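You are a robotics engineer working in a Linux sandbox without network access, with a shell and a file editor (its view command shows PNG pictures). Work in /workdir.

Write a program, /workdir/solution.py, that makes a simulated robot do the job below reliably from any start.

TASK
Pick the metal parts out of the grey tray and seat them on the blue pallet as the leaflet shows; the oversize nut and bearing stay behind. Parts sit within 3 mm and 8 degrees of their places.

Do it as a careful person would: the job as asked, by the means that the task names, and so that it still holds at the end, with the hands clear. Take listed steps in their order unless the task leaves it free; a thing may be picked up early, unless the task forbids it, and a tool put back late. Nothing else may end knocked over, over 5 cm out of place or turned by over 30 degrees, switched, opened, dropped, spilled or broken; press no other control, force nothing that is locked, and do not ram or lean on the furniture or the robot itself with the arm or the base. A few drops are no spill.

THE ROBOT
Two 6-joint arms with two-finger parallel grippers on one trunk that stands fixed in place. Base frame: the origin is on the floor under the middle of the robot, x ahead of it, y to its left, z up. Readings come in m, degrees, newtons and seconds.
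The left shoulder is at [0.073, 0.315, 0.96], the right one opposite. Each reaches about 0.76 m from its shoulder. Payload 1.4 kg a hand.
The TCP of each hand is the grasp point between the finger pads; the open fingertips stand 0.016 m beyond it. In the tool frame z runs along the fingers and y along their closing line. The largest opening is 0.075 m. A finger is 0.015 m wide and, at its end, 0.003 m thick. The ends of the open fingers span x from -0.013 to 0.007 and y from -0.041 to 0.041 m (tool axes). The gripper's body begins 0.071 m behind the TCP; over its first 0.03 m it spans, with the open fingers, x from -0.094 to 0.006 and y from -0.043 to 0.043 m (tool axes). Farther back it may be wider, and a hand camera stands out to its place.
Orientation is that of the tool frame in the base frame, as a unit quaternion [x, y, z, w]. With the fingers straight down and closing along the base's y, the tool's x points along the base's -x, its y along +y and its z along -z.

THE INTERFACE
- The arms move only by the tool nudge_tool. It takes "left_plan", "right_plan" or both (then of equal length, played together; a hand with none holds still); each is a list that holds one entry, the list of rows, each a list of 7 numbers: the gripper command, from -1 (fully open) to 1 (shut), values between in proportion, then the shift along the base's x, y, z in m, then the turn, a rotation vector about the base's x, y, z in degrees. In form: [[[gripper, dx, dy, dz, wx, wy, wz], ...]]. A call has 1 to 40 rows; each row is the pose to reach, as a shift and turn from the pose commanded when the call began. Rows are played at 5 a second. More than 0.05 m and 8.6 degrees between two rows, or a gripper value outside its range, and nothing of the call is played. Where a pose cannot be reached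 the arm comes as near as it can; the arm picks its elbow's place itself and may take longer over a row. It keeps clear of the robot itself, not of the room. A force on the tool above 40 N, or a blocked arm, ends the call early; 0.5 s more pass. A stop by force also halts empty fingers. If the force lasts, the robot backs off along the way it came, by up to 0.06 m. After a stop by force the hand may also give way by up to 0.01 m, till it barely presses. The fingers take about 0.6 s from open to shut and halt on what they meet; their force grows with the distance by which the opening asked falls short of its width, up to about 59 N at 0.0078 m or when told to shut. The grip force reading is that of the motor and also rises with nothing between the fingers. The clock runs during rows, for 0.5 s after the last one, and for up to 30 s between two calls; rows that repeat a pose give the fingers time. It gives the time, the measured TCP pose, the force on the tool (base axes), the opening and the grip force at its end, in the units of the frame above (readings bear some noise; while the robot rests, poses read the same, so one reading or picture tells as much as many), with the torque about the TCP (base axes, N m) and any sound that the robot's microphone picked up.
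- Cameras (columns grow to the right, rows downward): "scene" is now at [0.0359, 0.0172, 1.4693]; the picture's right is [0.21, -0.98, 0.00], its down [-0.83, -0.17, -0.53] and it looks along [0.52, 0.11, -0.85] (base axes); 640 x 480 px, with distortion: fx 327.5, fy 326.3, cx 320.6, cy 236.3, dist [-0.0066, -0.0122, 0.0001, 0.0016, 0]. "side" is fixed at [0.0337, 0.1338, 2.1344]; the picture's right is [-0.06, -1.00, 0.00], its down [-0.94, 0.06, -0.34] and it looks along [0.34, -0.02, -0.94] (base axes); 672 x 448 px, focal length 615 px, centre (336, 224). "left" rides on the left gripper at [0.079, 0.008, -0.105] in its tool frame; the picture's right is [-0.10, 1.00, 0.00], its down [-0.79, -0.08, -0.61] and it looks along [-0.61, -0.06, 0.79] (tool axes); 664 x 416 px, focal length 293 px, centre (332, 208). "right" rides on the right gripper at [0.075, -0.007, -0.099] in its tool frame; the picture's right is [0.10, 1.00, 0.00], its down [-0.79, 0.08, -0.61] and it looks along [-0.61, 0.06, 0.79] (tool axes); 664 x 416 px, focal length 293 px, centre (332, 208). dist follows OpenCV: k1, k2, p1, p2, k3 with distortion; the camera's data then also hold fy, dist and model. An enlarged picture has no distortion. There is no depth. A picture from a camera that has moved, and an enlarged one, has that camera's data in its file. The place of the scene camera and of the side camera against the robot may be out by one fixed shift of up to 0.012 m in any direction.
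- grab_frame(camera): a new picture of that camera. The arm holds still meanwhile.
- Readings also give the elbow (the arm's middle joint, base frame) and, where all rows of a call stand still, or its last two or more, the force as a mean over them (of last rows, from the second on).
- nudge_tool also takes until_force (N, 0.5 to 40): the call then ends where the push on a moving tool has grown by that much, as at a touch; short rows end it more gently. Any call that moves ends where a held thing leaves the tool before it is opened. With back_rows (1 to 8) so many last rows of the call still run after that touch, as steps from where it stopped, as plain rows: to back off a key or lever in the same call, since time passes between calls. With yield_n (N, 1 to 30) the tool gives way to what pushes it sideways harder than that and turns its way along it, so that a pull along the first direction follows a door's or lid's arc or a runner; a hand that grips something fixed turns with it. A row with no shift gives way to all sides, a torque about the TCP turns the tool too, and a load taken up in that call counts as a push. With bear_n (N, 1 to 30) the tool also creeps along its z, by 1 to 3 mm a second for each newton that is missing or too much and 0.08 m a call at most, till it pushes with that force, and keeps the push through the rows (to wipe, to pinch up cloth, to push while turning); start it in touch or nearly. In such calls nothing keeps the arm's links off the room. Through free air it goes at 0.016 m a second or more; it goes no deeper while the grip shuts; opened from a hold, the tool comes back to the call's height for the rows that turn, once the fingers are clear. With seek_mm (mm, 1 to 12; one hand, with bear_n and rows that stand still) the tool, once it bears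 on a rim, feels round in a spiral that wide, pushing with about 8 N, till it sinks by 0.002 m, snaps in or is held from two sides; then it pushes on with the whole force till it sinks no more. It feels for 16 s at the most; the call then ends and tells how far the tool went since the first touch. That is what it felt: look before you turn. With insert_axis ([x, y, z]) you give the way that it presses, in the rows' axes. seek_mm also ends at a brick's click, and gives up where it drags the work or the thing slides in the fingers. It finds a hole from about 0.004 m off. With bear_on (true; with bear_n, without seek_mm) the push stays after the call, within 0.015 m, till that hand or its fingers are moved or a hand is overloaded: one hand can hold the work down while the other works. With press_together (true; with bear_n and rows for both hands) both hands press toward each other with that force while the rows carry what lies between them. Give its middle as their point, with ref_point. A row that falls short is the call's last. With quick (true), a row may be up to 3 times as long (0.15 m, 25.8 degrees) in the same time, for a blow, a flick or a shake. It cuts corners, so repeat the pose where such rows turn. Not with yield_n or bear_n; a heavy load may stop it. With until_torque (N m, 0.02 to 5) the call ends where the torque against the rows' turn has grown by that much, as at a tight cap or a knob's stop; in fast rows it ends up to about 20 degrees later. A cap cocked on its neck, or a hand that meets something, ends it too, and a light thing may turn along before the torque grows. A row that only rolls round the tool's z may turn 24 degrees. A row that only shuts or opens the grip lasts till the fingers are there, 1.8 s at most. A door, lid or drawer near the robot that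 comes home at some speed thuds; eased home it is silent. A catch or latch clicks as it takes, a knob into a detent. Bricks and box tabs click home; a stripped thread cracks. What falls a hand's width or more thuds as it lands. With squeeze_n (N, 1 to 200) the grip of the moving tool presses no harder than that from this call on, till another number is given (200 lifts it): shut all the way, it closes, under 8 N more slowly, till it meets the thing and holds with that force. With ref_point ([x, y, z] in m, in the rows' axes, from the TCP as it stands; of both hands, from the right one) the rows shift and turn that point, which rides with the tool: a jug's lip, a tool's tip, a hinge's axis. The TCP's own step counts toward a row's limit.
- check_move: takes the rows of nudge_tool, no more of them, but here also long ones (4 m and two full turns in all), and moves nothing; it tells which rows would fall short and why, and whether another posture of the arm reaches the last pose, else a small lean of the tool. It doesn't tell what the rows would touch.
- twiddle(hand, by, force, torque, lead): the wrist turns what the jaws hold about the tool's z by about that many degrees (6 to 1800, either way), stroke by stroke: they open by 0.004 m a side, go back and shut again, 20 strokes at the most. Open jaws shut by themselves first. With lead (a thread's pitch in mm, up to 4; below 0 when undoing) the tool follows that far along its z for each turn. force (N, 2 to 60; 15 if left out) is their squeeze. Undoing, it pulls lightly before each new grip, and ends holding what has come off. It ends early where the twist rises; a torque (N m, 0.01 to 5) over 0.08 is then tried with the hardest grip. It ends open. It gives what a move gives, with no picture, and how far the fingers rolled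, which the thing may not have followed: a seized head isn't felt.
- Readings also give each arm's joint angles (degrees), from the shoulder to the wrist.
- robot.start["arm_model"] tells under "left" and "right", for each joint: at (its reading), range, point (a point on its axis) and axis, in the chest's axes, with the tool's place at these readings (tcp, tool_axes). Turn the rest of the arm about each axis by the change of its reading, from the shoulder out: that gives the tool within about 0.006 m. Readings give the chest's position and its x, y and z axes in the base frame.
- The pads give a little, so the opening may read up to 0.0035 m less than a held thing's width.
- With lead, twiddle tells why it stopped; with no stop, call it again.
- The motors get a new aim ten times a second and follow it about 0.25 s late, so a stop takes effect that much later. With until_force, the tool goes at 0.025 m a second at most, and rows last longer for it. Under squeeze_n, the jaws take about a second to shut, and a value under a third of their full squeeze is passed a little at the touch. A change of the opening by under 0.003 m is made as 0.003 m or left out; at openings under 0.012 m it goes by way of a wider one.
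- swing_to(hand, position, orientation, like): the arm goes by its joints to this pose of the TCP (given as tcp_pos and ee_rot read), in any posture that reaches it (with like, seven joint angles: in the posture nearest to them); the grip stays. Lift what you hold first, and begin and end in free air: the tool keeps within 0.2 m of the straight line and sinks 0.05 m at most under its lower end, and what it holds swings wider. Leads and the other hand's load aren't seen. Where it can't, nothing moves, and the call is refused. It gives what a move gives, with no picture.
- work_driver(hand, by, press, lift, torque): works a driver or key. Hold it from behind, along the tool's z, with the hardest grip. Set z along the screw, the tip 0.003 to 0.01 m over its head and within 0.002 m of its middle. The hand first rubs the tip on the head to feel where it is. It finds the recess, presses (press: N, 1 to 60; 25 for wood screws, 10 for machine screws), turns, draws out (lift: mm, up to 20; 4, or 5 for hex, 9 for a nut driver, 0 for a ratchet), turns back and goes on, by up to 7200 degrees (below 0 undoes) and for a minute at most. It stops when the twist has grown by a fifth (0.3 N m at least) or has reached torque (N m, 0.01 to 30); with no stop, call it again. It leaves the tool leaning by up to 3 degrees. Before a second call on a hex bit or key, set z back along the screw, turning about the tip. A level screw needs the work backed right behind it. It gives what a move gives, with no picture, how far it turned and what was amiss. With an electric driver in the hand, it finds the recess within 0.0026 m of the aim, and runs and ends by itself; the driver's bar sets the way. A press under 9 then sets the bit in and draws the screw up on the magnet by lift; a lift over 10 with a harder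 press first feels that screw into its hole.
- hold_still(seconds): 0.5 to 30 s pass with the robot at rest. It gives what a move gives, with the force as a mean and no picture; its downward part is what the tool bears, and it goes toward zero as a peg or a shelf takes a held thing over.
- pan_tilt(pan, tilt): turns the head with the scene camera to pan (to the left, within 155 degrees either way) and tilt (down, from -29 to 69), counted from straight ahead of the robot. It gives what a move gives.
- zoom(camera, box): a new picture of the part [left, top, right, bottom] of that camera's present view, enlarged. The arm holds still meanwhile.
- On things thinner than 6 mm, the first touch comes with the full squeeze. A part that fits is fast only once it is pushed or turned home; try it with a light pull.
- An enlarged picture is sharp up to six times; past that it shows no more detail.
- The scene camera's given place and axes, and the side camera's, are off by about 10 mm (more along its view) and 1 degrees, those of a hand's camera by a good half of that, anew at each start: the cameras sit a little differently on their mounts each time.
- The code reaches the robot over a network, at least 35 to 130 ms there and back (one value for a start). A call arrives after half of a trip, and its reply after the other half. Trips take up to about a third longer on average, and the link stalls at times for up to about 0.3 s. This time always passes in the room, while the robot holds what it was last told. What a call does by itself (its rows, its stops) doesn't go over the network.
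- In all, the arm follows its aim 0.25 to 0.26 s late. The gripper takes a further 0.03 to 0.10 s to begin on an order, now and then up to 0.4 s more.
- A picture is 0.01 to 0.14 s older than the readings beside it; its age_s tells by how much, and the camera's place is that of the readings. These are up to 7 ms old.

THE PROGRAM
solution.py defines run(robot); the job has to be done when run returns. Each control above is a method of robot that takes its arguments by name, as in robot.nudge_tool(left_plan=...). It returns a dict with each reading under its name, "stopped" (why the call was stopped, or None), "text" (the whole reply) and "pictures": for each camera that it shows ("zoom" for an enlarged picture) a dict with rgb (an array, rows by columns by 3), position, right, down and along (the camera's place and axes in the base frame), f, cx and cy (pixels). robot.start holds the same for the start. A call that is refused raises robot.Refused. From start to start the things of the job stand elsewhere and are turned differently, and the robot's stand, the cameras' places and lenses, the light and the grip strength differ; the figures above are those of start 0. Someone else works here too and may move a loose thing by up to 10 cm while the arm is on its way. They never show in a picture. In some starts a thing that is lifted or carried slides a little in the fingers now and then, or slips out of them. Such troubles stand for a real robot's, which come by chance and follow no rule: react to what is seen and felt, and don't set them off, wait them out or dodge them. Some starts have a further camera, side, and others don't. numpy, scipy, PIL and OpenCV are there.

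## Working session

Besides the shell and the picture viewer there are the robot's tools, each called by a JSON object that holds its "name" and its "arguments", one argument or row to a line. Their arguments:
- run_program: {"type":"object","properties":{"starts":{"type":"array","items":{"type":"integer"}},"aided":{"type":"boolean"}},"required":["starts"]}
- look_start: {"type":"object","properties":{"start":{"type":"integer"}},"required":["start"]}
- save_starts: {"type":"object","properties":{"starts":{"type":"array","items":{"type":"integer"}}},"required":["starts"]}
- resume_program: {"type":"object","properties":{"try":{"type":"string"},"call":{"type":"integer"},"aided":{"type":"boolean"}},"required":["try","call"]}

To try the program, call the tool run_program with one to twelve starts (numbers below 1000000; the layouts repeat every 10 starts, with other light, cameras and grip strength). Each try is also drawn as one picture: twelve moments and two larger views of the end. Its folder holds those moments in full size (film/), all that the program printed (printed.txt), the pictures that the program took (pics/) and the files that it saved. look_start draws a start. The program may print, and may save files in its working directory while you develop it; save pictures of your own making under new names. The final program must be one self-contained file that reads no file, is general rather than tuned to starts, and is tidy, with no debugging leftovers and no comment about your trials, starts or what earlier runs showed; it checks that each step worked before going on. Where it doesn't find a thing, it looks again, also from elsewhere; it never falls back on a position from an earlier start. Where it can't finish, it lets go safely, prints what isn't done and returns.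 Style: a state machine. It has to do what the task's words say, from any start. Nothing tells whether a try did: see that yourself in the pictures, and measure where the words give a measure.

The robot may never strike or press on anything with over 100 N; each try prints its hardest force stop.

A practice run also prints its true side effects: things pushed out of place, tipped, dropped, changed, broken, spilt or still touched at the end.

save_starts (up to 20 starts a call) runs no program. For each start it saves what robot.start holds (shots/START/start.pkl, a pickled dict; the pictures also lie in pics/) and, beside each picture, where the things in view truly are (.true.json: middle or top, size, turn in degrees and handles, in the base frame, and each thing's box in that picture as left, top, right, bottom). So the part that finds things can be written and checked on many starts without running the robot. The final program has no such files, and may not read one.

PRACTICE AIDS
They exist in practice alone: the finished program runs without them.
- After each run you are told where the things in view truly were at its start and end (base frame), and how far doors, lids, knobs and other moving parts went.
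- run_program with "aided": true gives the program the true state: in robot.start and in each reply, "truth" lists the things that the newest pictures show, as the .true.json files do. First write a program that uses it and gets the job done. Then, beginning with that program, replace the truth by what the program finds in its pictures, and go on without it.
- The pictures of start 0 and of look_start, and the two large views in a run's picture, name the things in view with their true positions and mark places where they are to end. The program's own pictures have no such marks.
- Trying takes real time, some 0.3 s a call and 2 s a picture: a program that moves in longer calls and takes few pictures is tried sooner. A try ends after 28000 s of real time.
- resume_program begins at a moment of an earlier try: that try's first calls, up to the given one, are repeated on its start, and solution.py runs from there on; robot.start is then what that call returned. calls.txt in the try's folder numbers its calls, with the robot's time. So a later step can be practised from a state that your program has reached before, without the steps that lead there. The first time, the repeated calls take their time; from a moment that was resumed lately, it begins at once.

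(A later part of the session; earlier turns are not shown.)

View /tmp/m.png

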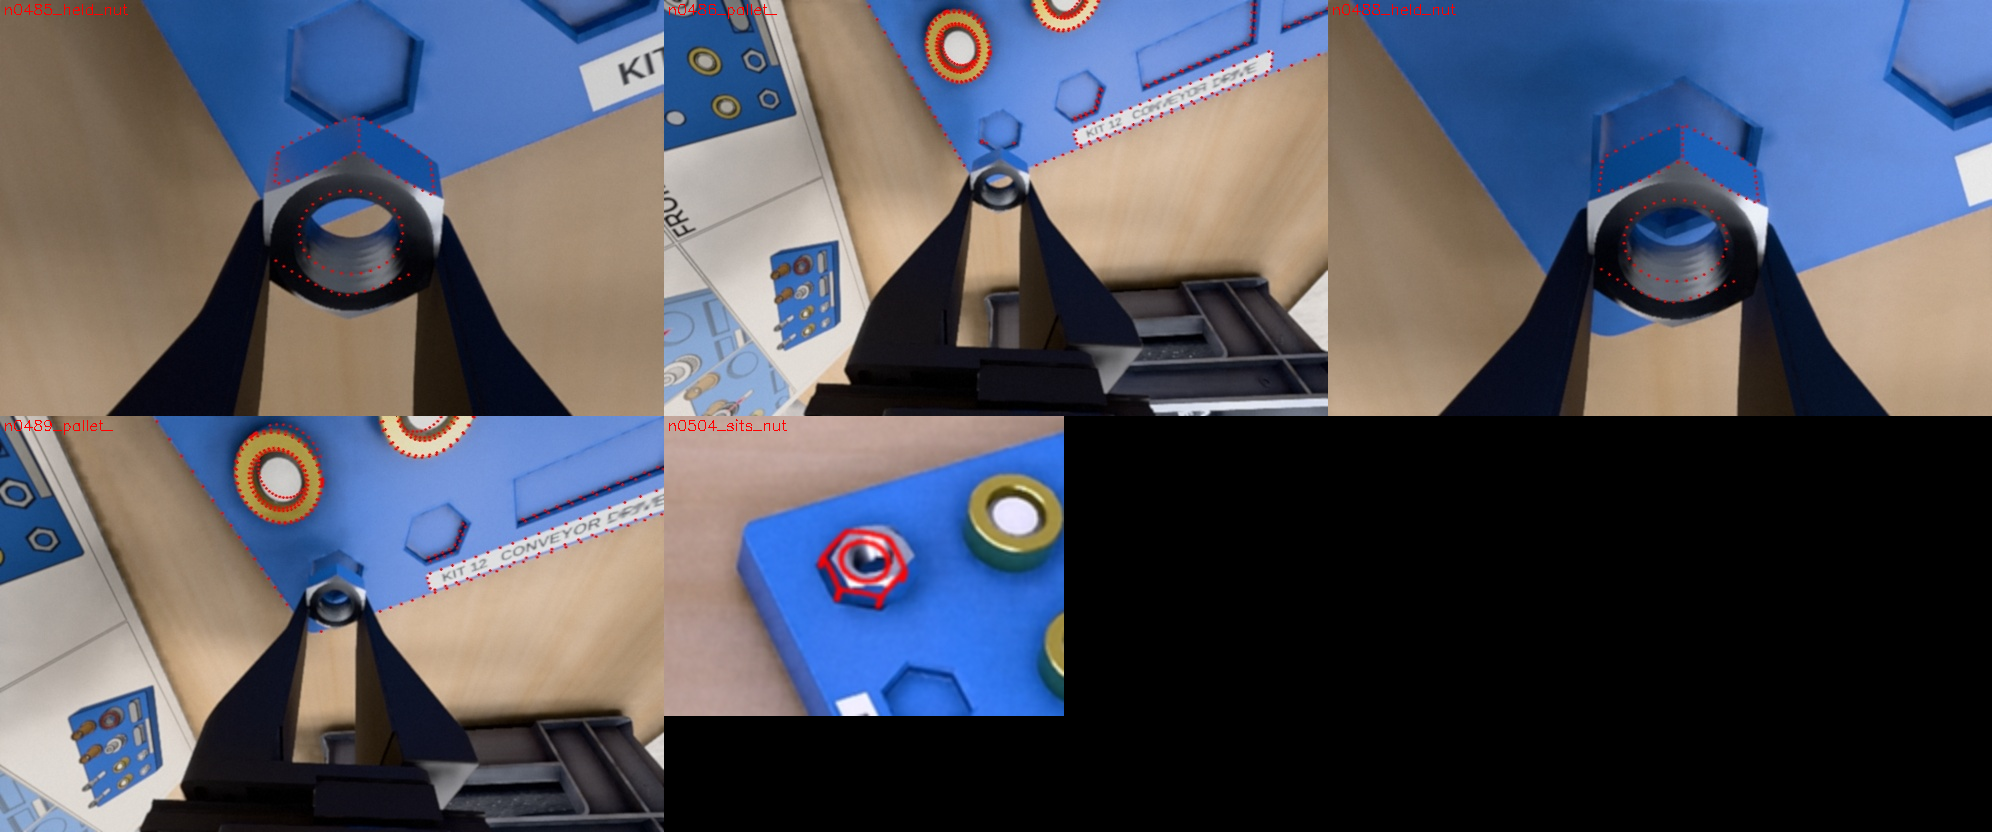

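```bash
cd /workdir/dev; cat vis.py
```

```text
# ---------------------------------------------------------------- pictures

GAMMA = 2.2
ANY, BRIGHT_IN, DARK_IN, BLUE_IN, BLUE_OUT = range(5)  # an edge's look: what is on its inner or outer side


class View:
    """One picture with its lens, the camera's pose, and a test for what the camera's own hand hides."""

    def __init__(self, picture):
        self.rgb = np.ascontiguousarray(picture["rgb"][:, :, :3], np.uint8)
        self.focal = np.array([picture["f"], picture.get("fy", picture["f"])], float)
        self.centre = np.array([picture["cx"], picture["cy"]], float)
        self.size = np.array(self.rgb.shape[1::-1])
        axes = np.array([picture["right"], picture["down"], picture["along"]], float).T
        self.frame = pose(Rotation.from_matrix(axes).as_matrix(), picture["position"])
        if picture.get("dist") is not None:
            lens = np.array([[self.focal[0], 0, self.centre[0]], [0, self.focal[1], self.centre[1]], [0, 0, 1]])
            self.rgb = cv2.undistort(self.rgb, lens, np.array(picture["dist"], float))
        self.hides = lambda points: np.zeros(len(points), bool)

    @functools.lru_cache(maxsize=6)
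    def smooth(self, sigma):
        """The light that each pixel got, blurred by sigma pixels."""
        return cv2.GaussianBlur((self.rgb / np.float32(255)) ** GAMMA, (0, 0), sigma)

    def inside(self, points):
        return (points - self.frame[:3, 3]) @ self.frame[:3, :3]

    def pixels(self, points):
        points = self.inside(points)
        return points[..., :2] / np.maximum(points[..., 2:], 1e-3) * self.focal + self.centre

    def scale(self, points):
        """Pixels per metre at these points."""
        return self.focal[0] / np.maximum(self.inside(points)[..., 2], 0.02)

    def rays(self, pixels):
        flat = (np.asarray(pixels, float) - self.centre) / self.focal
        return np.concatenate([flat, np.ones_like(flat[..., :1])], -1)

    def on_plane(self, pixels, height):
        """Where the pixels' rays meet the level plane at that height."""
        rays = self.rays(pixels) @ self.frame[:3, :3].T
        return self.frame[:3, 3] + rays * (height - self.frame[2, 3]) / np.minimum(rays[..., 2:], -1e-3)

    def holds(self, pixels, margin=0.0):
        return ((pixels >= margin) & (pixels <= self.size - 1 - margin)).all(-1)

    def sample(self, pixels, sigma=0.7):
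        pixels = np.asarray(pixels, np.float32)
        return cv2.remap(self.smooth(sigma), pixels[..., 0], pixels[..., 1], cv2.INTER_LINEAR,
                         borderMode=cv2.BORDER_REPLICATE)

    def silhouette(self, points, margin=0.0):
        """A mask of what the points' convex hull covers, widened by a margin (m)."""
        mask, depth = np.zeros(self.rgb.shape[:2], np.uint8), self.inside(points)[:, 2:] - 0.02
        front = depth[:, 0] > 0
        if front.any():
            ahead, share = points[front, None], depth[front, None] / (depth[front, None] - depth[~front])
            points = np.vstack([points[front], *(ahead + share * (points[~front] - ahead))])
            outline = cv2.convexHull(np.round(np.clip(self.pixels(points), -3e4, 3e4) * 8).astype(np.int32))
            cv2.fillConvexPoly(mask, outline, 1, cv2.LINE_8, 3)
            if margin:
                width = 2 * min(round(margin * self.scale(points[:front.sum()].mean(0))), 99) + 1
                cv2.polylines(mask, [outline], True, 1, width, cv2.LINE_8, 3)
        return mask.astype(bool)

    def hide(self, mask, beyond=math.inf):
        """From now on, what lies under this mask of the picture, or beyond this distance, counts as hidden too."""
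        earlier = self.hides

        def hides(points):
            columns, rows = np.clip(self.pixels(points), 0, self.size - 1).astype(int).T
            return earlier(points) | mask[rows, columns] | (length(points - self.frame[:3, 3]) > beyond)

        self.hides = hides


class Edges:
    """Sample points on a model's edges, each with the edge's run, its outer side and its look."""

    def __init__(self):
        self.groups = []

    def add(self, points, along, out, look, seen=True, weight=1.0):
        n = len(points)
        self.groups.append([np.broadcast_to(v, shape) for v, shape in (
            (points, (n, 3)), (along, (n, 3)), (out, (n, 3)), (look, n), (seen, n), (weight, n))])

    def done(self):
        self.points, self.along, self.out, self.look, self.seen, self.weight = (
            np.concatenate(column) for column in zip(*self.groups))
        return self


def circle(radius, count):
    turn = (np.arange(count) + 0.5) * 2 * math.pi / count
    out = np.stack([np.cos(turn), np.sin(turn), 0 * turn], 1)
    return radius * out, out


def polygon(vertices, spacing, margin):
    """Points along a counter-clockwise polygon, clear of its corners, and their outward normals."""
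    points, outs = [], []
    vertices = np.c_[vertices, np.zeros(len(vertices))]
    for a, b, count in zip(vertices, np.roll(vertices, -1, 0), spacing):
        run = unit(b - a)
        points.append(np.linspace(a + margin * run, b - margin * run, count))
        outs.append(np.tile(np.cross(run, Z), (count, 1)))
    return np.vstack(points), np.vstack(outs)


def rectangle(long, wide, counts, margin):
    return polygon(np.array([[1, -1], [1, 1], [-1, 1], [-1, -1]]) * [long / 2, wide / 2],
                   [counts[1], counts[0]] * 2, margin)


def hexagon(flats, count, margin):
    turn = np.arange(6) * math.pi / 3
    return polygon(np.c_[np.cos(turn), np.sin(turn)] * flats / math.sqrt(3), [count] * 6, margin)


def stadium(long, wide, count):
    arc, out = circle(wide / 2, 2 * count)
    arc = arc + np.sign(out[:, :1]) * X * (long - wide) / 2
    run = np.linspace(-1, 1, count)[:, None] * X * (long - wide) / 2
    return (np.vstack([arc, run + Y * wide / 2, run - Y * wide / 2]),
            np.vstack([out, np.tile(Y, (count, 1)), np.tile(-Y, (count, 1))]))


def flanks(eye, radius, low, high, count):
    """The two outlines of an upright cylinder, seen from eye."""
    spread = math.acos(min(1.0, radius / max(math.hypot(eye[0], eye[1]), 1e-6)))
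    turn = math.atan2(eye[1], eye[0]) + np.repeat([spread, -spread], count)
    out = np.stack([np.cos(turn), np.sin(turn), 0 * turn], 1)
    return radius * out + np.tile(np.linspace(low, high, count), 2)[:, None] * Z, out


def facing(points, normals, eye):
    return (unit(eye - points) * unit(normals)).sum(-1)


def behind_cylinder(points, eye, base, radius, height):
    """Which points an upright cylinder hides from eye."""
    start, run = points - base, eye - points
    rise = np.where(np.abs(run[:, 2]) < 1e-9, 1e-9, run[:, 2])
    ends = np.clip(np.sort(np.stack([-start[:, 2] / rise, (height - start[:, 2]) / rise]), 0), 0, 1)
    step = np.clip(-(start[:, :2] * run[:, :2]).sum(1) / ((run[:, :2] ** 2).sum(1) + 1e-12), *ends)
    return (ends[1] > ends[0]) & (np.linalg.norm(start[:, :2] + step[:, None] * run[:, :2], axis=1) < radius)


def response(change, look):
    """How strongly a colour change, from the inner to the outer side, has the expected look."""
    light = change.mean(-1)
    blue = change[..., 2] - change[..., 0]
    look = look.reshape(look.shape + (1,) * (light.ndim - 1))
    return np.select([look == ANY, look == BRIGHT_IN, look == DARK_IN, look == BLUE_IN],
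                     [np.sqrt((change ** 2).mean(-1)), -light, light, -0.7 * blue], 0.7 * blue)


def projected(view, frame, edges):
    """The edge points in the room and in the picture, and their outward normals in the picture."""
    points = apply(frame, edges.points)
    pixels = view.pixels(points)
    run = unit(view.pixels(points + 1e-4 * edges.along @ frame[:3, :3].T) - pixels)
    normals = run[:, ::-1] * [1, -1]
    outward = view.pixels(points + 1e-4 * edges.out @ frame[:3, :3].T) - pixels
    return points, pixels, normals * np.where((normals * outward).sum(1) < 0, -1, 1)[:, None]


def edges_in_sight(model, view, frame):
    edges = model.edges(apply(inv(frame), view.frame[:3, 3]))
    points = apply(frame, edges.points)
    edges.seen = edges.seen & (view.inside(points)[:, 2] > 0.03) & ~view.hides(points)
    return edges


def find_edges(view, frame, edges, reach):
    """Searches across each model edge, by reach (m), for the picture's edge."""
    points, pixels, normals = projected(view, frame, edges)
    index = np.flatnonzero(edges.seen & view.holds(pixels, 4))
    if not len(index):
        return index, np.zeros((0, 2)), np.zeros((0, 2)), np.zeros(0)
    pixels, normals = pixels[index], normals[index]
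    extent = np.clip(reach * view.scale(points[index]), 1.8, 40)
    half = int(np.ceil(extent.max())) + 2
    steps = np.arange(-half, half + 1.0)
    line = pixels[:, None] + steps[:, None] * normals[:, None]
    side = (normals[:, ::-1] * [1.2, -1.2])[:, None]
    profile = sum(view.sample(line + k * side) for k in (-1, 0, 1)) / 3
    levels = profile.mean(1, keepdims=True) + 0.004
    balance = (levels.max(-1, keepdims=True) / levels) ** (1 - 1 / GAMMA)
    boost = np.where(edges.look[index, None, None] == ANY, balance, 1)
    power = response((profile[:, 2:] - profile[:, :-2]) * boost, edges.look[index])
    steps = steps[2:-2]
    middle = power[:, 1:-1]
    peak = (middle >= power[:, :-2]) & (middle >= power[:, 2:]) & (middle > 0)
    peak &= (np.abs(steps) <= extent[:, None]) & view.holds(line[:, 2:-2], 1)
    level = cv2.blur(profile.max(-1), (5, 1))[:, 2:-2]
    contrast = np.maximum(middle, 0) / (GAMMA * (level + 0.004) ** (1 - 1 / GAMMA))
    merit = peak * np.sqrt(contrast) * np.exp(-0.7 * (steps / extent[:, None]) ** 2)
    best, rows = merit.argmax(1), np.arange(len(index))
    before, top, after = (power[rows, best + k] for k in range(3))
    offset = steps[best] + np.clip(0.5 * (after - before) / np.maximum(2 * top - before - after, 1e-6), -0.5, 0.5)
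    strength = np.clip((contrast[rows, best] - 0.015) / 0.06, 0, 1) * (merit[rows, best] > 0)
    return index, pixels + offset[:, None] * normals, normals, strength


class Fit:
    """A fitted pose, the share and the count of its edge points that were found, and its covariance."""

    def __init__(self, frame, share=0.0, count=0, covariance=None):
        self.frame, self.share, self.count, self.covariance = frame, share, count, covariance


def fit_edges(model, view, frame, covariance, reaches, prior=None):
    """Moves a model's pose until its edges lie on those of the picture, searching ever less far (reaches, mm).

    covariance: how far the pose may lie from the prior, along and about the model's axes.
    """
    prior = frame if prior is None else prior
    stiffness = np.linalg.inv(covariance)
    result = Fit(frame)
    for reach in np.array(reaches) * MM:
        edges = edges_in_sight(model, view, frame)
        index, pixels, normals, strength = find_edges(view, frame, edges, reach)
        if (strength > 0).sum() < 6:
            return Fit(frame)
        points, weight, targets = edges.points[index], edges.weight[index], view.rays(pixels)[:, :2]
        for _ in range(4):
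            inside = view.inside(apply(frame, points))
            depth = inside[:, 2]
            flat = inside[:, :2] / depth[:, None]
            miss = ((flat - targets) * normals).sum(1) * depth
            pull = np.c_[normals, -(normals * flat).sum(1)] @ view.frame[:3, :3].T @ frame[:3, :3]
            rows = np.c_[pull, np.cross(points, pull)]
            noise = np.hypot(0.5 * depth / view.focal[0], 0.12 * MM)
            width = np.maximum(noise * 1.5, reach * 0.3)
            trust = strength * weight / (1 + (miss / width) ** 2) ** 2 / np.maximum(noise, reach * 0.2) ** 2 / 3
            information = rows.T @ (rows * trust[:, None]) + stiffness
            slope = rows.T @ (trust * miss) + stiffness @ step_between(prior, frame)
            frame = moved(frame, -np.linalg.solve(information, slope))
        good = strength * (np.abs(miss) < 2.5 * noise)
        result = Fit(frame, (good * weight).sum() / weight.sum(), good.sum(), np.linalg.inv(information))
    return result


def rank(model, view, frames, blur):
    """Scores many poses, all like the middle one, by the contrast across the model's edges, blurred by blur (m)."""
    frame = frames[len(frames) // 2]
    edges = edges_in_sight(model, view, frame)
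    index = np.flatnonzero(edges.seen)
    index = index[::max(1, len(index) // 150)]
    if not len(index):
        return np.zeros(len(frames))
    normals = projected(view, frame, edges)[2][index]
    sigma = max(0.7, round(2 * blur * view.scale(frame[:3, 3])) / 2)
    scores = []
    for batch in np.array_split(frames, len(frames) // 400 + 1):
        pixels = np.clip(view.pixels(apply(batch, edges.points[index])), -100, 2000)
        inner, outer = (view.sample(pixels + k * sigma * normals, sigma) ** (1 / GAMMA) for k in (-1, 1))
        contrast = response((outer - inner).transpose(1, 0, 2), edges.look[index]).T
        scores.append((np.tanh(np.maximum(contrast, 0) / 0.15) * view.holds(pixels) * edges.weight[index]).mean(1))
    return np.concatenate(scores)


def distinct(frames, scores, count, apart, radius):
    """The best poses that differ by more than apart, judged at the origin and at radius from it."""
    marks = apply(frames, radius * np.array([0 * X, X, Z]))
    scores, chosen = scores.copy(), []
    while len(chosen) < count and scores.max() > 0:
        best = scores.argmax()
        chosen.append(frames[best])
        scores[length(marks - marks[best]).max(1) < apart] = 0
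    return chosen


def search(model, view, frame, centre, reach, step, turns=(0.0,), count=1):
    """The likeliest poses of a thing shifted over its ground and turned about centre."""
    shifts = pose(shift=grid(span(reach, step), span(reach, step), [0]) + centre)
    frames = [shifts @ pose(rot(turn * Z)) @ pose(shift=-centre) @ frame for turn in turns]
    scores = [rank(model, view, group, step / 2) for group in frames]
    return distinct(np.concatenate(frames), np.concatenate(scores), count, 2.2 * step, 0.02)


def spread(up, slide, sink, turn, tip):
    """The covariance of a pose: across and along the direction up (in its own frame), about it and off it."""
    upward = np.outer(up, up)
    covariance = np.zeros((6, 6))
    covariance[:3, :3] = slide ** 2 * (np.eye(3) - upward) + sink ** 2 * upward
    covariance[3:, 3:] = tip ** 2 * (np.eye(3) - upward) + turn ** 2 * upward
    return covariance


def hinged(pivot, spreads):
    """The covariance of a pose that is unsure by these spreads along and about the axes of pivot, a frame inside it."""
    lever = np.kron(np.eye(2), pivot[:3, :3])
    lever[:3, 3:] = np.cross(np.eye(3), pivot[:3, 3]) @ pivot[:3, :3]
    return lever @ np.diag(np.square(spreads)) @ lever.T
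```

```bash
cd /workdir/dev; cat shapes.py; cat base.py; cat judge.py; cat rp.py; ls ../runs | tr '\n' ' '
```

```text
# ---------------------------------------------------------------- the parts' shapes

MARCH = np.cumsum(np.linspace(0.3, 3.2, 34)) * MM  # the steps along a line of sight


class Solid:
    """A part in its own frame: z is up when it is seated, the origin is the middle of its foot."""

    def unhidden(self, edges, eye):
        """These edges, without the points that the part itself hides from eye."""
        index = np.flatnonzero(edges.seen)
        points = edges.points[index]
        ray = points[:, None] + unit(eye - points)[:, None] * MARCH[:, None]
        edges.seen = edges.seen.copy()
        edges.seen[index] = ~self.contains(ray).any(1)
        return edges


class Turned(Solid):
    """A solid of revolution; profile is its section (radius, height in mm), counter-clockwise.

    marks: circles of colour on it (radius, height, look). plain: the corners of the profile that show no edge.
    """

    def __init__(self, profile, marks=(), plain=(), count=40):
        self.profile = np.array(profile, float) * MM
        self.marks, self.plain, self.count = marks, plain, count
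        self.radius, self.height = self.profile.max(0)
        rings = [circle(radius, 16)[0] + height * Z for radius, height in self.profile]
        self.hull, self.pieces = np.vstack(rings), [np.vstack(pair) for pair in zip(rings, rings[1:])]
        section = np.zeros((int(self.height * 1e4) + 3, int(self.radius * 1e4) + 3), np.uint8)
        cv2.fillPoly(section, [np.round(self.profile * 1e4).astype(np.int32) + [0, 1]], 1)
        self.section = cv2.erode(section, np.ones((3, 3), np.uint8)).astype(bool)

    def contains(self, points):
        rows = np.clip(points[..., 2] * 1e4 + 1.5, 0, self.section.shape[0] - 1).astype(int)
        columns = np.minimum(np.hypot(points[..., 0], points[..., 1]) * 1e4 + 0.5, self.section.shape[1] - 1)
        return self.section[rows, columns.astype(int)]

    def edges(self, eye):
        edges = Edges()
        runs = np.roll(self.profile, -1, 0) - self.profile
        _, out = circle(1, self.count)
        along = np.cross(Z, out)
        for i, (radius, height) in enumerate(self.profile):
            if radius > 0 and i not in self.plain:
                points = radius * out + height * Z
                faces = [facing(points, run[1] * out - run[0] * Z, eye) for run in (runs[i - 1], runs[i])]
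                widths = [face * np.linalg.norm(run) for face, run in zip(faces, (runs[i - 1], runs[i]))]
                outline = faces[0] * faces[1] < 0
                edges.add(points, along, out, ANY, (outline & (np.maximum(*faces) > 0.08))
                          | (np.minimum(*widths) > 0.35 * MM), np.where(outline, 1.0, 0.6))
            if abs(runs[i][0]) < 1e-7 and runs[i][1] > 4 * MM:
                points, side = flanks(eye, radius, height + MM, height + runs[i][1] - MM, int(runs[i][1] / MM / 1.5))
                edges.add(points, Z, side, ANY, math.hypot(eye[0], eye[1]) > 2 * radius)
        for radius, height, look in self.marks:
            edges.add((radius * out + height * Z) * MM, along, out, look, True, 1.5)
        return self.unhidden(edges.done(), eye)

    def gleam(self, eye, up):
        """For one that lies on its side: the points that mirror the room above, and points just outside its outline."""
        inner, outer = [], []
        _, out = circle(1, 36)
        for (radius, low), (other, high) in zip(self.profile, self.profile[1:]):
            if radius == other and high > low + 0.5 * MM:
                toward = unit(eye - (low + high) / 2 * Z)
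                shows = out[(out @ toward > 0.3) & (2 * (out @ toward) * (out @ up) - toward @ up > 0.25)]
                heights = np.linspace(low, high, int((high - low) / MM / 2) + 2)[:, None, None] * Z
                inner.append((radius * shows + heights).reshape(-1, 3))
                outer.append(flanks(eye, radius + 1.5 * MM, low, high, len(heights))[0])
        return np.vstack(inner), np.vstack(outer)


class Key(Solid):
    """A bar with round ends; sizes are its length, width, height and chamfer in mm."""

    def __init__(self, *sizes):
        self.length, self.width, self.height, self.chamfer = np.array(sizes) * MM
        self.radius = self.length / 2
        self.hull = np.vstack([stadium(self.length, self.width, 6)[0] + z * Z for z in (0, self.height)])
        self.pieces = [self.hull]

    def contains(self, points):
        beyond = np.maximum(np.abs(points[..., 0]) - (self.length - self.width) / 2, 0)
        depth = self.width / 2 - np.hypot(beyond, points[..., 1])
        level = self.height / 2 - np.abs(points[..., 2] - self.height / 2)
        return (np.minimum(depth, level) > 1e-4) & (depth + level > self.chamfer + 1e-4)

    def edges(self, eye):
        edges = Edges()
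        rim, out = stadium(self.length, self.width, 18)
        along, c = np.cross(Z, out), self.chamfer
        for up, level in ((Z, self.height * Z), (-Z, 0 * Z)):
            flat, wall = facing(rim + level, up, eye), facing(rim + level, out, eye)
            edges.add(rim + level - c * out, along, out, ANY, flat > 0.08)
            edges.add(rim + level - c * up, along, out, ANY, (wall > 0.08) & (flat < 0.08))
        for end in (-1, 1):
            middle = end * X * (self.length - self.width) / 2
            points, side = flanks(eye - middle, self.width / 2, 2 * MM, self.height - 2 * MM, 6)
            edges.add(points + middle, Z, side, ANY, side[:, 0] * end > 0)
        return self.unhidden(edges.done(), eye)


class Nut(Solid):
    """A hexagon nut, sized in mm; face, mouth and bore are radii, and slope is that of its corners' chamfer."""

    def __init__(self, flats, height, face, slope, mouth, bore):
        self.flats, self.height, self.face, self.mouth, self.bore = np.array([flats, height, face, mouth, bore]) * MM
        self.slope = slope
        self.radius = self.flats / math.sqrt(3)
        self.normals = circle(1, 6)[1]
        self.hull = np.vstack([hexagon(self.flats, 2, 0)[0] + z * Z for z in (0, self.height)])
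        self.pieces = [self.hull]

    def contains(self, points):
        radius = np.hypot(points[..., 0], points[..., 1])
        level = self.height / 2 - np.abs(points[..., 2] - self.height / 2) - 1e-4
        cut = np.maximum(np.maximum((radius - self.face) * self.slope, self.mouth - radius), 0)
        return ((points @ self.normals.T).max(-1) < self.flats / 2 - 1e-4) & (radius > self.bore) & (level > cut)

    def edges(self, eye):
        edges = Edges()
        rim, out = hexagon(self.flats, 9, 0.8 * MM)
        drop = np.maximum(np.linalg.norm(rim, axis=1, keepdims=True) - self.face, 0) * self.slope
        mouth, radial = circle(self.mouth, 32)
        for up, level in ((Z, self.height * Z), (-Z, 0 * Z)):
            edges.add(rim + level - drop * up, np.cross(Z, out), out, ANY)
            edges.add(mouth + level, np.cross(Z, radial), radial, ANY, (eye - level) @ up > 0, 0.6)
        for turn in np.arange(6) * math.pi / 3:
            side = rot(turn * Z) @ X
            points = side * self.radius + np.linspace(2.5 * MM, self.height - 2.5 * MM, 6)[:, None] * Z
            walls = [facing(points, rot(k * math.pi / 6 * Z) @ side, eye) for k in (-1, 1)]
            edges.add(points, Z, side, ANY, np.maximum(*walls) > 0.1, np.where(walls[0] * walls[1] < 0, 1.0, 0.4))
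        return self.unhidden(edges.done(), eye)


def ring(bore, radius, height, inner, outer):
    """The section of a ring with these chamfers."""
    return [(bore + inner, 0), (radius - outer, 0), (radius, outer), (radius, height - outer), (radius - outer, height),
            (bore + inner, height), (bore, height - inner), (bore, inner)]


class Kind:
    """A sort of part.

    count: how many of it the kit has.
    rests: the tips about its x (degrees) at which it lies still, the usual one first.
    sides: how many turns about its axis look alike (0 for a round part).
    hue: its green over its red, None for steel.
    holds: for each way to take it, the closing line's turn from its y (degrees), the width between the pads and the
    fingertips' height over its foot (mm).
    """

    def __init__(self, name, count, shape, rests, sides=0, hue=None, holds=()):
        self.name, self.count, self.shape, self.rests = name, count, shape, np.radians(rests)
        self.sides, self.hue, self.holds = sides, hue, holds
        self.leans = np.radians([abs(rest - 20) for rest in rests if rest in (0, 180) and holds and name != "screw"])
        self.middle = shape.height / 2 * Z
        self.turns = pose(about(Z, np.linspace(0, 2 * math.pi, sides or 24, endpoint=False)))

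    def can_bear(self, other):
        """Whether it is so wide and flat that a part of that kind may stay lying on it."""
        return other.leans.size and self.shape.radius > other.shape.radius + 3 * MM and self.shape.height < 20 * MM

    def resting(self, tip, yaws, places):
        """Its poses when it touches the ground at this tip, its middle over these points of the ground."""
        axes = about(X, tip)
        height = ((self.middle - self.shape.hull) @ axes[2]).max()
        return pose(about(Z, yaws) @ axes, places + height * Z) @ pose(shift=-self.middle)


KINDS = {kind.name: kind for kind in (
    Kind("screw", 2,
         Turned([(0, 0), (5, 0), (6, 1), (6, 45), (9, 45), (9, 56), (8, 57), (5.4, 57), (5.4, 51), (0, 51)],
                plain=(3, 8)),
         rests=[86.2, 180], holds=[(0, 18, 44)]),
    Kind("bush", 2,
         Turned([(8.3, 0), (14.7, 0), (15, 0.3), (15, 2.8), (14.7, 3.1), (11, 3.1), (11, 24.8), (10.8, 25), (8.2, 25),
                 (8, 24.8), (8, 0.3)]),
         rests=[0, 100.3, 180], hue=0.57, holds=[(0, 22, 9)]),
    Kind("collar", 2, Turned(ring(10, 16, 14, 0.8, 0.75)), rests=[0, 90], hue=0.88, holds=[(0, 32, 4)]),
    Kind("pulley", 1,
         Turned([(5, 0), (19, 0), (19, 1), (17, 1), (17, 14), (19, 14), (19, 15), (11.2, 15), (11.2, 25.5), (10.7, 26),
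                 (5.65, 26), (5, 25.35)], plain=(3, 4)),
         rests=[0, 90, 127, 180], holds=[(0, 22, 17)]),
    Kind("bearing", 1, Turned(ring(10, 23.5, 14, 0.85, 1), marks=[(13.95, 14, BLUE_IN), (19.95, 14, BLUE_OUT)]),
         rests=[0, 90], hue=0.36, holds=[(0, 47, 6.5)]),
    Kind("nut", 2, Nut(24, 13, 10.7, 0.5, 7.9, 7), rests=[0, 90], sides=6, holds=[(0, 24, 6)]),
    Kind("key", 2, Key(56, 20, 12, 0.6), rests=[0, 90], sides=2, holds=[(0, 20, 5), (90, 56, 5)]),
    Kind("oversize nut", 1, Nut(32, 18, 14.8, 0.53, 10.9, 9.6), rests=[0], sides=6),
    Kind("oversize bearing", 1, Turned(ring(15, 27.5, 13, 1, 1), marks=[(19, 13, BRIGHT_IN), (24, 13, DARK_IN)]),
         rests=[0]))}


class Part:
    """A part with its pose.

    ground: what it lies loose on. sunk: how deep it stands in a pocket. propped: it leans or lies on something else.
    """

    def __init__(self, kind, frame, ground=None, sunk=0.0, propped=False):
        self.kind, self.frame, self.ground, self.sunk, self.propped = kind, frame, ground, sunk, propped
        self.handled = self.doubted = False

    @property
    def middle(self):
        return apply(self.frame, self.kind.middle)

    @property
    def up(self):
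        return self.frame[2, :3]

    def stands_flat(self):
        foot = apply(self.frame, self.kind.shape.hull)[:, 2].min()
        return abs(self.up[2]) > math.cos(3 * DEG) and abs(foot - self.ground.height) < 2 * MM

    def shift_to(self, frame):
        """How far its outline would move at the most."""
        return length(apply(frame, self.kind.shape.hull) - apply(self.frame, self.kind.shape.hull)).max()

    def edges(self, eye):
        """Its edges; its walls mirror the ground, so their outlines count for little."""
        edges = self.kind.shape.edges(eye)
        if self.sunk:
            edges.seen = edges.seen & (edges.points[:, 2] > self.sunk)
        if self.ground or self.sunk:
            heights = edges.points @ self.up
            faint = (heights < heights.min() + 1.6 * MM) | (np.abs(edges.along @ self.up) > 0.9)
            edges.weight = edges.weight * np.where(faint, 0.3, 1.0)
        return edges

    def cover(self, view, margin=0.0):
        return np.any([view.silhouette(apply(self.frame, piece), margin) for piece in self.kind.shape.pieces], 0)
for _f in ('kin','vis','shapes','pallet','arm','find','plan'): exec(open(f'/workdir/dev/{_f}.py').read())
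import pickle,json,glob,sys,time
from scipy.optimize import least_squares
np.set_printoptions(precision=2,suppress=True,linewidth=190)
from mont import mont
from PIL import Image
def loadpic(path):
    j=json.load(open(path[:-4]+'.json')); j['rgb']=np.array(Image.open(path).convert('RGB')); return j
def draw(view,frame,model,scale=1,crop=None,im=None,col=(0,0,255)):
    if im is None: im=cv2.resize(view.rgb[:,:,::-1].copy(),None,fx=scale,fy=scale,interpolation=cv2.INTER_CUBIC)
    E=edges_in_sight(model,view,frame); P=apply(frame,E.points)
    U=(view.pixels(P[E.seen])+.5)*scale-.5
    for u in U:
        if abs(u).max()<5000: cv2.circle(im,tuple(int(x) for x in u*8),6,col,-1,cv2.LINE_AA,3)
    if crop and len(U): im=cv2.getRectSubPix(im,(crop,crop),tuple(map(float,(U.max(0)+U.min(0))/2)))
    return im
DEBUG=False
class Replay:
    """plays back a recorded run call by call"""
    class Refused(Exception): pass
    def __init__(s,folder):
        s.folder=folder; R=pickle.load(open(folder+'/rec.pkl','rb')); s.start,s.log,s.notes=R['start'],R['log'],R['notes']; s.i=0
        files=sorted((f for f in glob.glob(folder+'/pics/*.png') if '/000_' not in f),key=lambda f:int(f.split('/')[-1].split('_')[0]))
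        s.files=dict(zip([i for i,l in enumerate(s.log) if l[2]['pictures']],files))
    def reply(s,i):
        a=dict(s.log[i][2]); a['pictures']={c:dict(p,rgb=np.array(Image.open(s.files[i]).convert('RGB'))) for c,p in a['pictures'].items()}
        return a
    def __getattr__(s,name):
        def f(**k):
            assert s.log[s.i][0]==name,(s.i+1,s.log[s.i][0],name)
            s.i+=1; return s.reply(s.i-1)
        return f
def opening(folder):
    r=Replay(folder); link=Link(r); scene=Scene(link.head)
    for arm in link.arms:
        arm.swing(np.array([-25,-5,88,55,90,0])*DEG); ok=arm.find_fingertips(); arm.swing(PARK)
    link.head.turn(0,55)
    ok=scene.survey([apply(a.tool(),hand_points(a,a.opening)) for a in link.arms])
    return r,link,scene
def restored(s):
    """scene and calibrated arms from run 014"""
    r=Replay(f'/workdir/runs/014_start{s}'); link=Link(r); scene=Scene(link.head); n=r.notes[-1]
    _,scene.pallet.frame,scene.tray.frame,parts,scene.bare,scene.tall,C,cal=n
    link.head.whole=View(r.reply(13)['pictures']['scene']); link.head.whole.frame=C
    scene.table.height=scene.tray.frame[2,3]-.117; scene.foam.height=scene.tray.frame[2,3]-.053; scene.pallet.frame[2,3]=scene.deck.height=scene.table.height+.025
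    scene.parts=[Part(KINDS[k],f,scene.foam) for k,f in parts]
    for a,(e,m) in zip(link.arms,cal): a.adopt(e); a.mount=m; a.q=PARK
    return link,scene
import pickle,sys,glob,numpy as np
SEATS=[('screw',-96,54,.7755),('screw',-40,54,.7755),('bush',30,54,.7775),('bush',92,54,.7775),('collar',-96,0,.772),('collar',-40,0,.772),('pulley',26,0,.778),('ball bearing',92,2,.767),('steel nut',-98,-54,.7665),('steel nut',-46,-54,.7665),('key',18,-54,.767),('key',88,-54,.767)]
for f in sorted(glob.glob('/workdir/runs/%s/rec.pkl'%sys.argv[1])):
    R=pickle.load(open(f,'rb')); T=[l[2]['truth'] for l in R['log'] if l[2].get('truth') and l[0]=='grab_frame' and l[1]['camera']=='scene']
    if not T: continue
    first,last=T[0],T[-1]; P=[t for t in last if 'pallet' in t['name']]
    if not P: print(f,'no pallet'); continue
    P=P[0]; a=np.radians(P['yaw']+90+180); best=None
    for a in np.radians(P['yaw']+np.array([0,90,180,270])):
        Rm=np.array([[np.cos(a),-np.sin(a)],[np.sin(a),np.cos(a)]]); out=[]
        for n,x,y,z in SEATS:
            p=np.r_[P['centre'][:2]+Rm@[x/1e3,y/1e3],z]; c=[t for t in last if n in t['name']]
            t=min(c,key=lambda t:np.linalg.norm(t['centre']-p)) if c else None
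            out.append((n,np.linalg.norm(t['centre']-p)*1e3 if t else 999,t['tilt'] if t else 0,(t['centre'][2]-z)*1e3 if t else 0))
        s=sum(min(o[1],30) for o in out)
        if best is None or s<best[0]: best=(s,out)
    bad=['%s %.0fmm z%+.0f t%d'%(o[0],o[1],o[3],o[2]) for o in best[1] if o[1]>2.6 or min(o[2],180-o[2] if o[0] in('collar','ball bearing','steel nut','key') else 999)>5]
    moved=['%s moved %.0f'%(t['name'],np.linalg.norm(np.subtract(t['centre'],u['centre']))*1e3) for t in first for u in last if t['name']==u['name'] and any(w in t['name'] for w in('pallet','tray','oversize','leaflet')) and np.linalg.norm(np.subtract(t['centre'],u['centre']))>.003]
    print(f.split('/')[-2],'calls',len(R['log']),'OK' if not bad else 'BAD',bad,moved,open(f[:-7]+'printed.txt').read().strip().replace('\n',' ')[-130:])
# replay(folder, hooks): runs the folder's own program on its recording; hooks(ns,r) may patch it
import sys,os
exec(open('/workdir/dev/base.py').read())
class Stop(BaseException): pass
def replay(folder,hooks,until=10**9):
    folder='/workdir/runs/'+folder; os.makedirs('/tmp/rp',exist_ok=True); os.chdir('/tmp/rp')
    ns={}; exec(open(folder+'/solution.py').read(),ns); r=Replay(folder)
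    ns['note']=lambda *a:None; ns['log']=lambda *a:None; hooks(ns,r)
    reply=r.reply
    def rep(i):
        if i>=until: raise Stop
        return reply(i)
    r.reply=rep; job=ns['Job'](r); ns['job']=job
    try: job.run()
    except Stop: pass
    np.set_printoptions(precision=2)
    return ns,job,r
002_start1 003_start1 004_start1 005_start1 006_start1 007_start0 007_start3 007_start4 008_start2 008_start5 009_start2 009_start7 010_start2 011_start2 012_start2 012_start7 013_start0 014_start10 014_start11 014_start12 014_start13 014_start14 014_start15 014_start16 014_start17 014_start18 014_start19 015_start0 016_start0 016_start3 017_start17 017_start3 018_start13 019_start20 019_start21 019_start22 019_start23 019_start24 019_start25 019_start26 019_start27 019_start28 019_start29 020_start1 021_start22 021_start28 022_start30 022_start31 022_start32 022_start33 022_start34 022_start35 022_start36 022_start37 022_start38 022_start39 023_start40 023_start41 023_start42 023_start43 023_start44 023_start45 024_start46 024_start47 024_start48 024_start49 024_start50 024_start51 024_start52 024_start53 024_start54 024_start55 025_start51 025_start53 026_start56 026_start57 026_start58 026_start59 026_start60 026_start61 026_start62 026_start63 026_start64 026_start65 026_start66 026_start67 027_start68 027_start69 027_start70 027_start71 027_start72 027_start73 027_start74 027_start75 027_start76 027_start77 027_start78 027_start79 028_start69 028_start74 028_start80 028_start81 028_start82 028_start83 028_start84 028_start85 028_start86 028_start87 028_start88 028_start89 029_start100 029_start101 029_start90 029_start91 029_start92 029_start93 029_start94 029_start95 029_start96 029_start97 029_start98 029_start99 030_start102 030_start103 030_start104 030_start105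 030_start106 030_start107 030_start108 030_start109 030_start110 030_start111 
```

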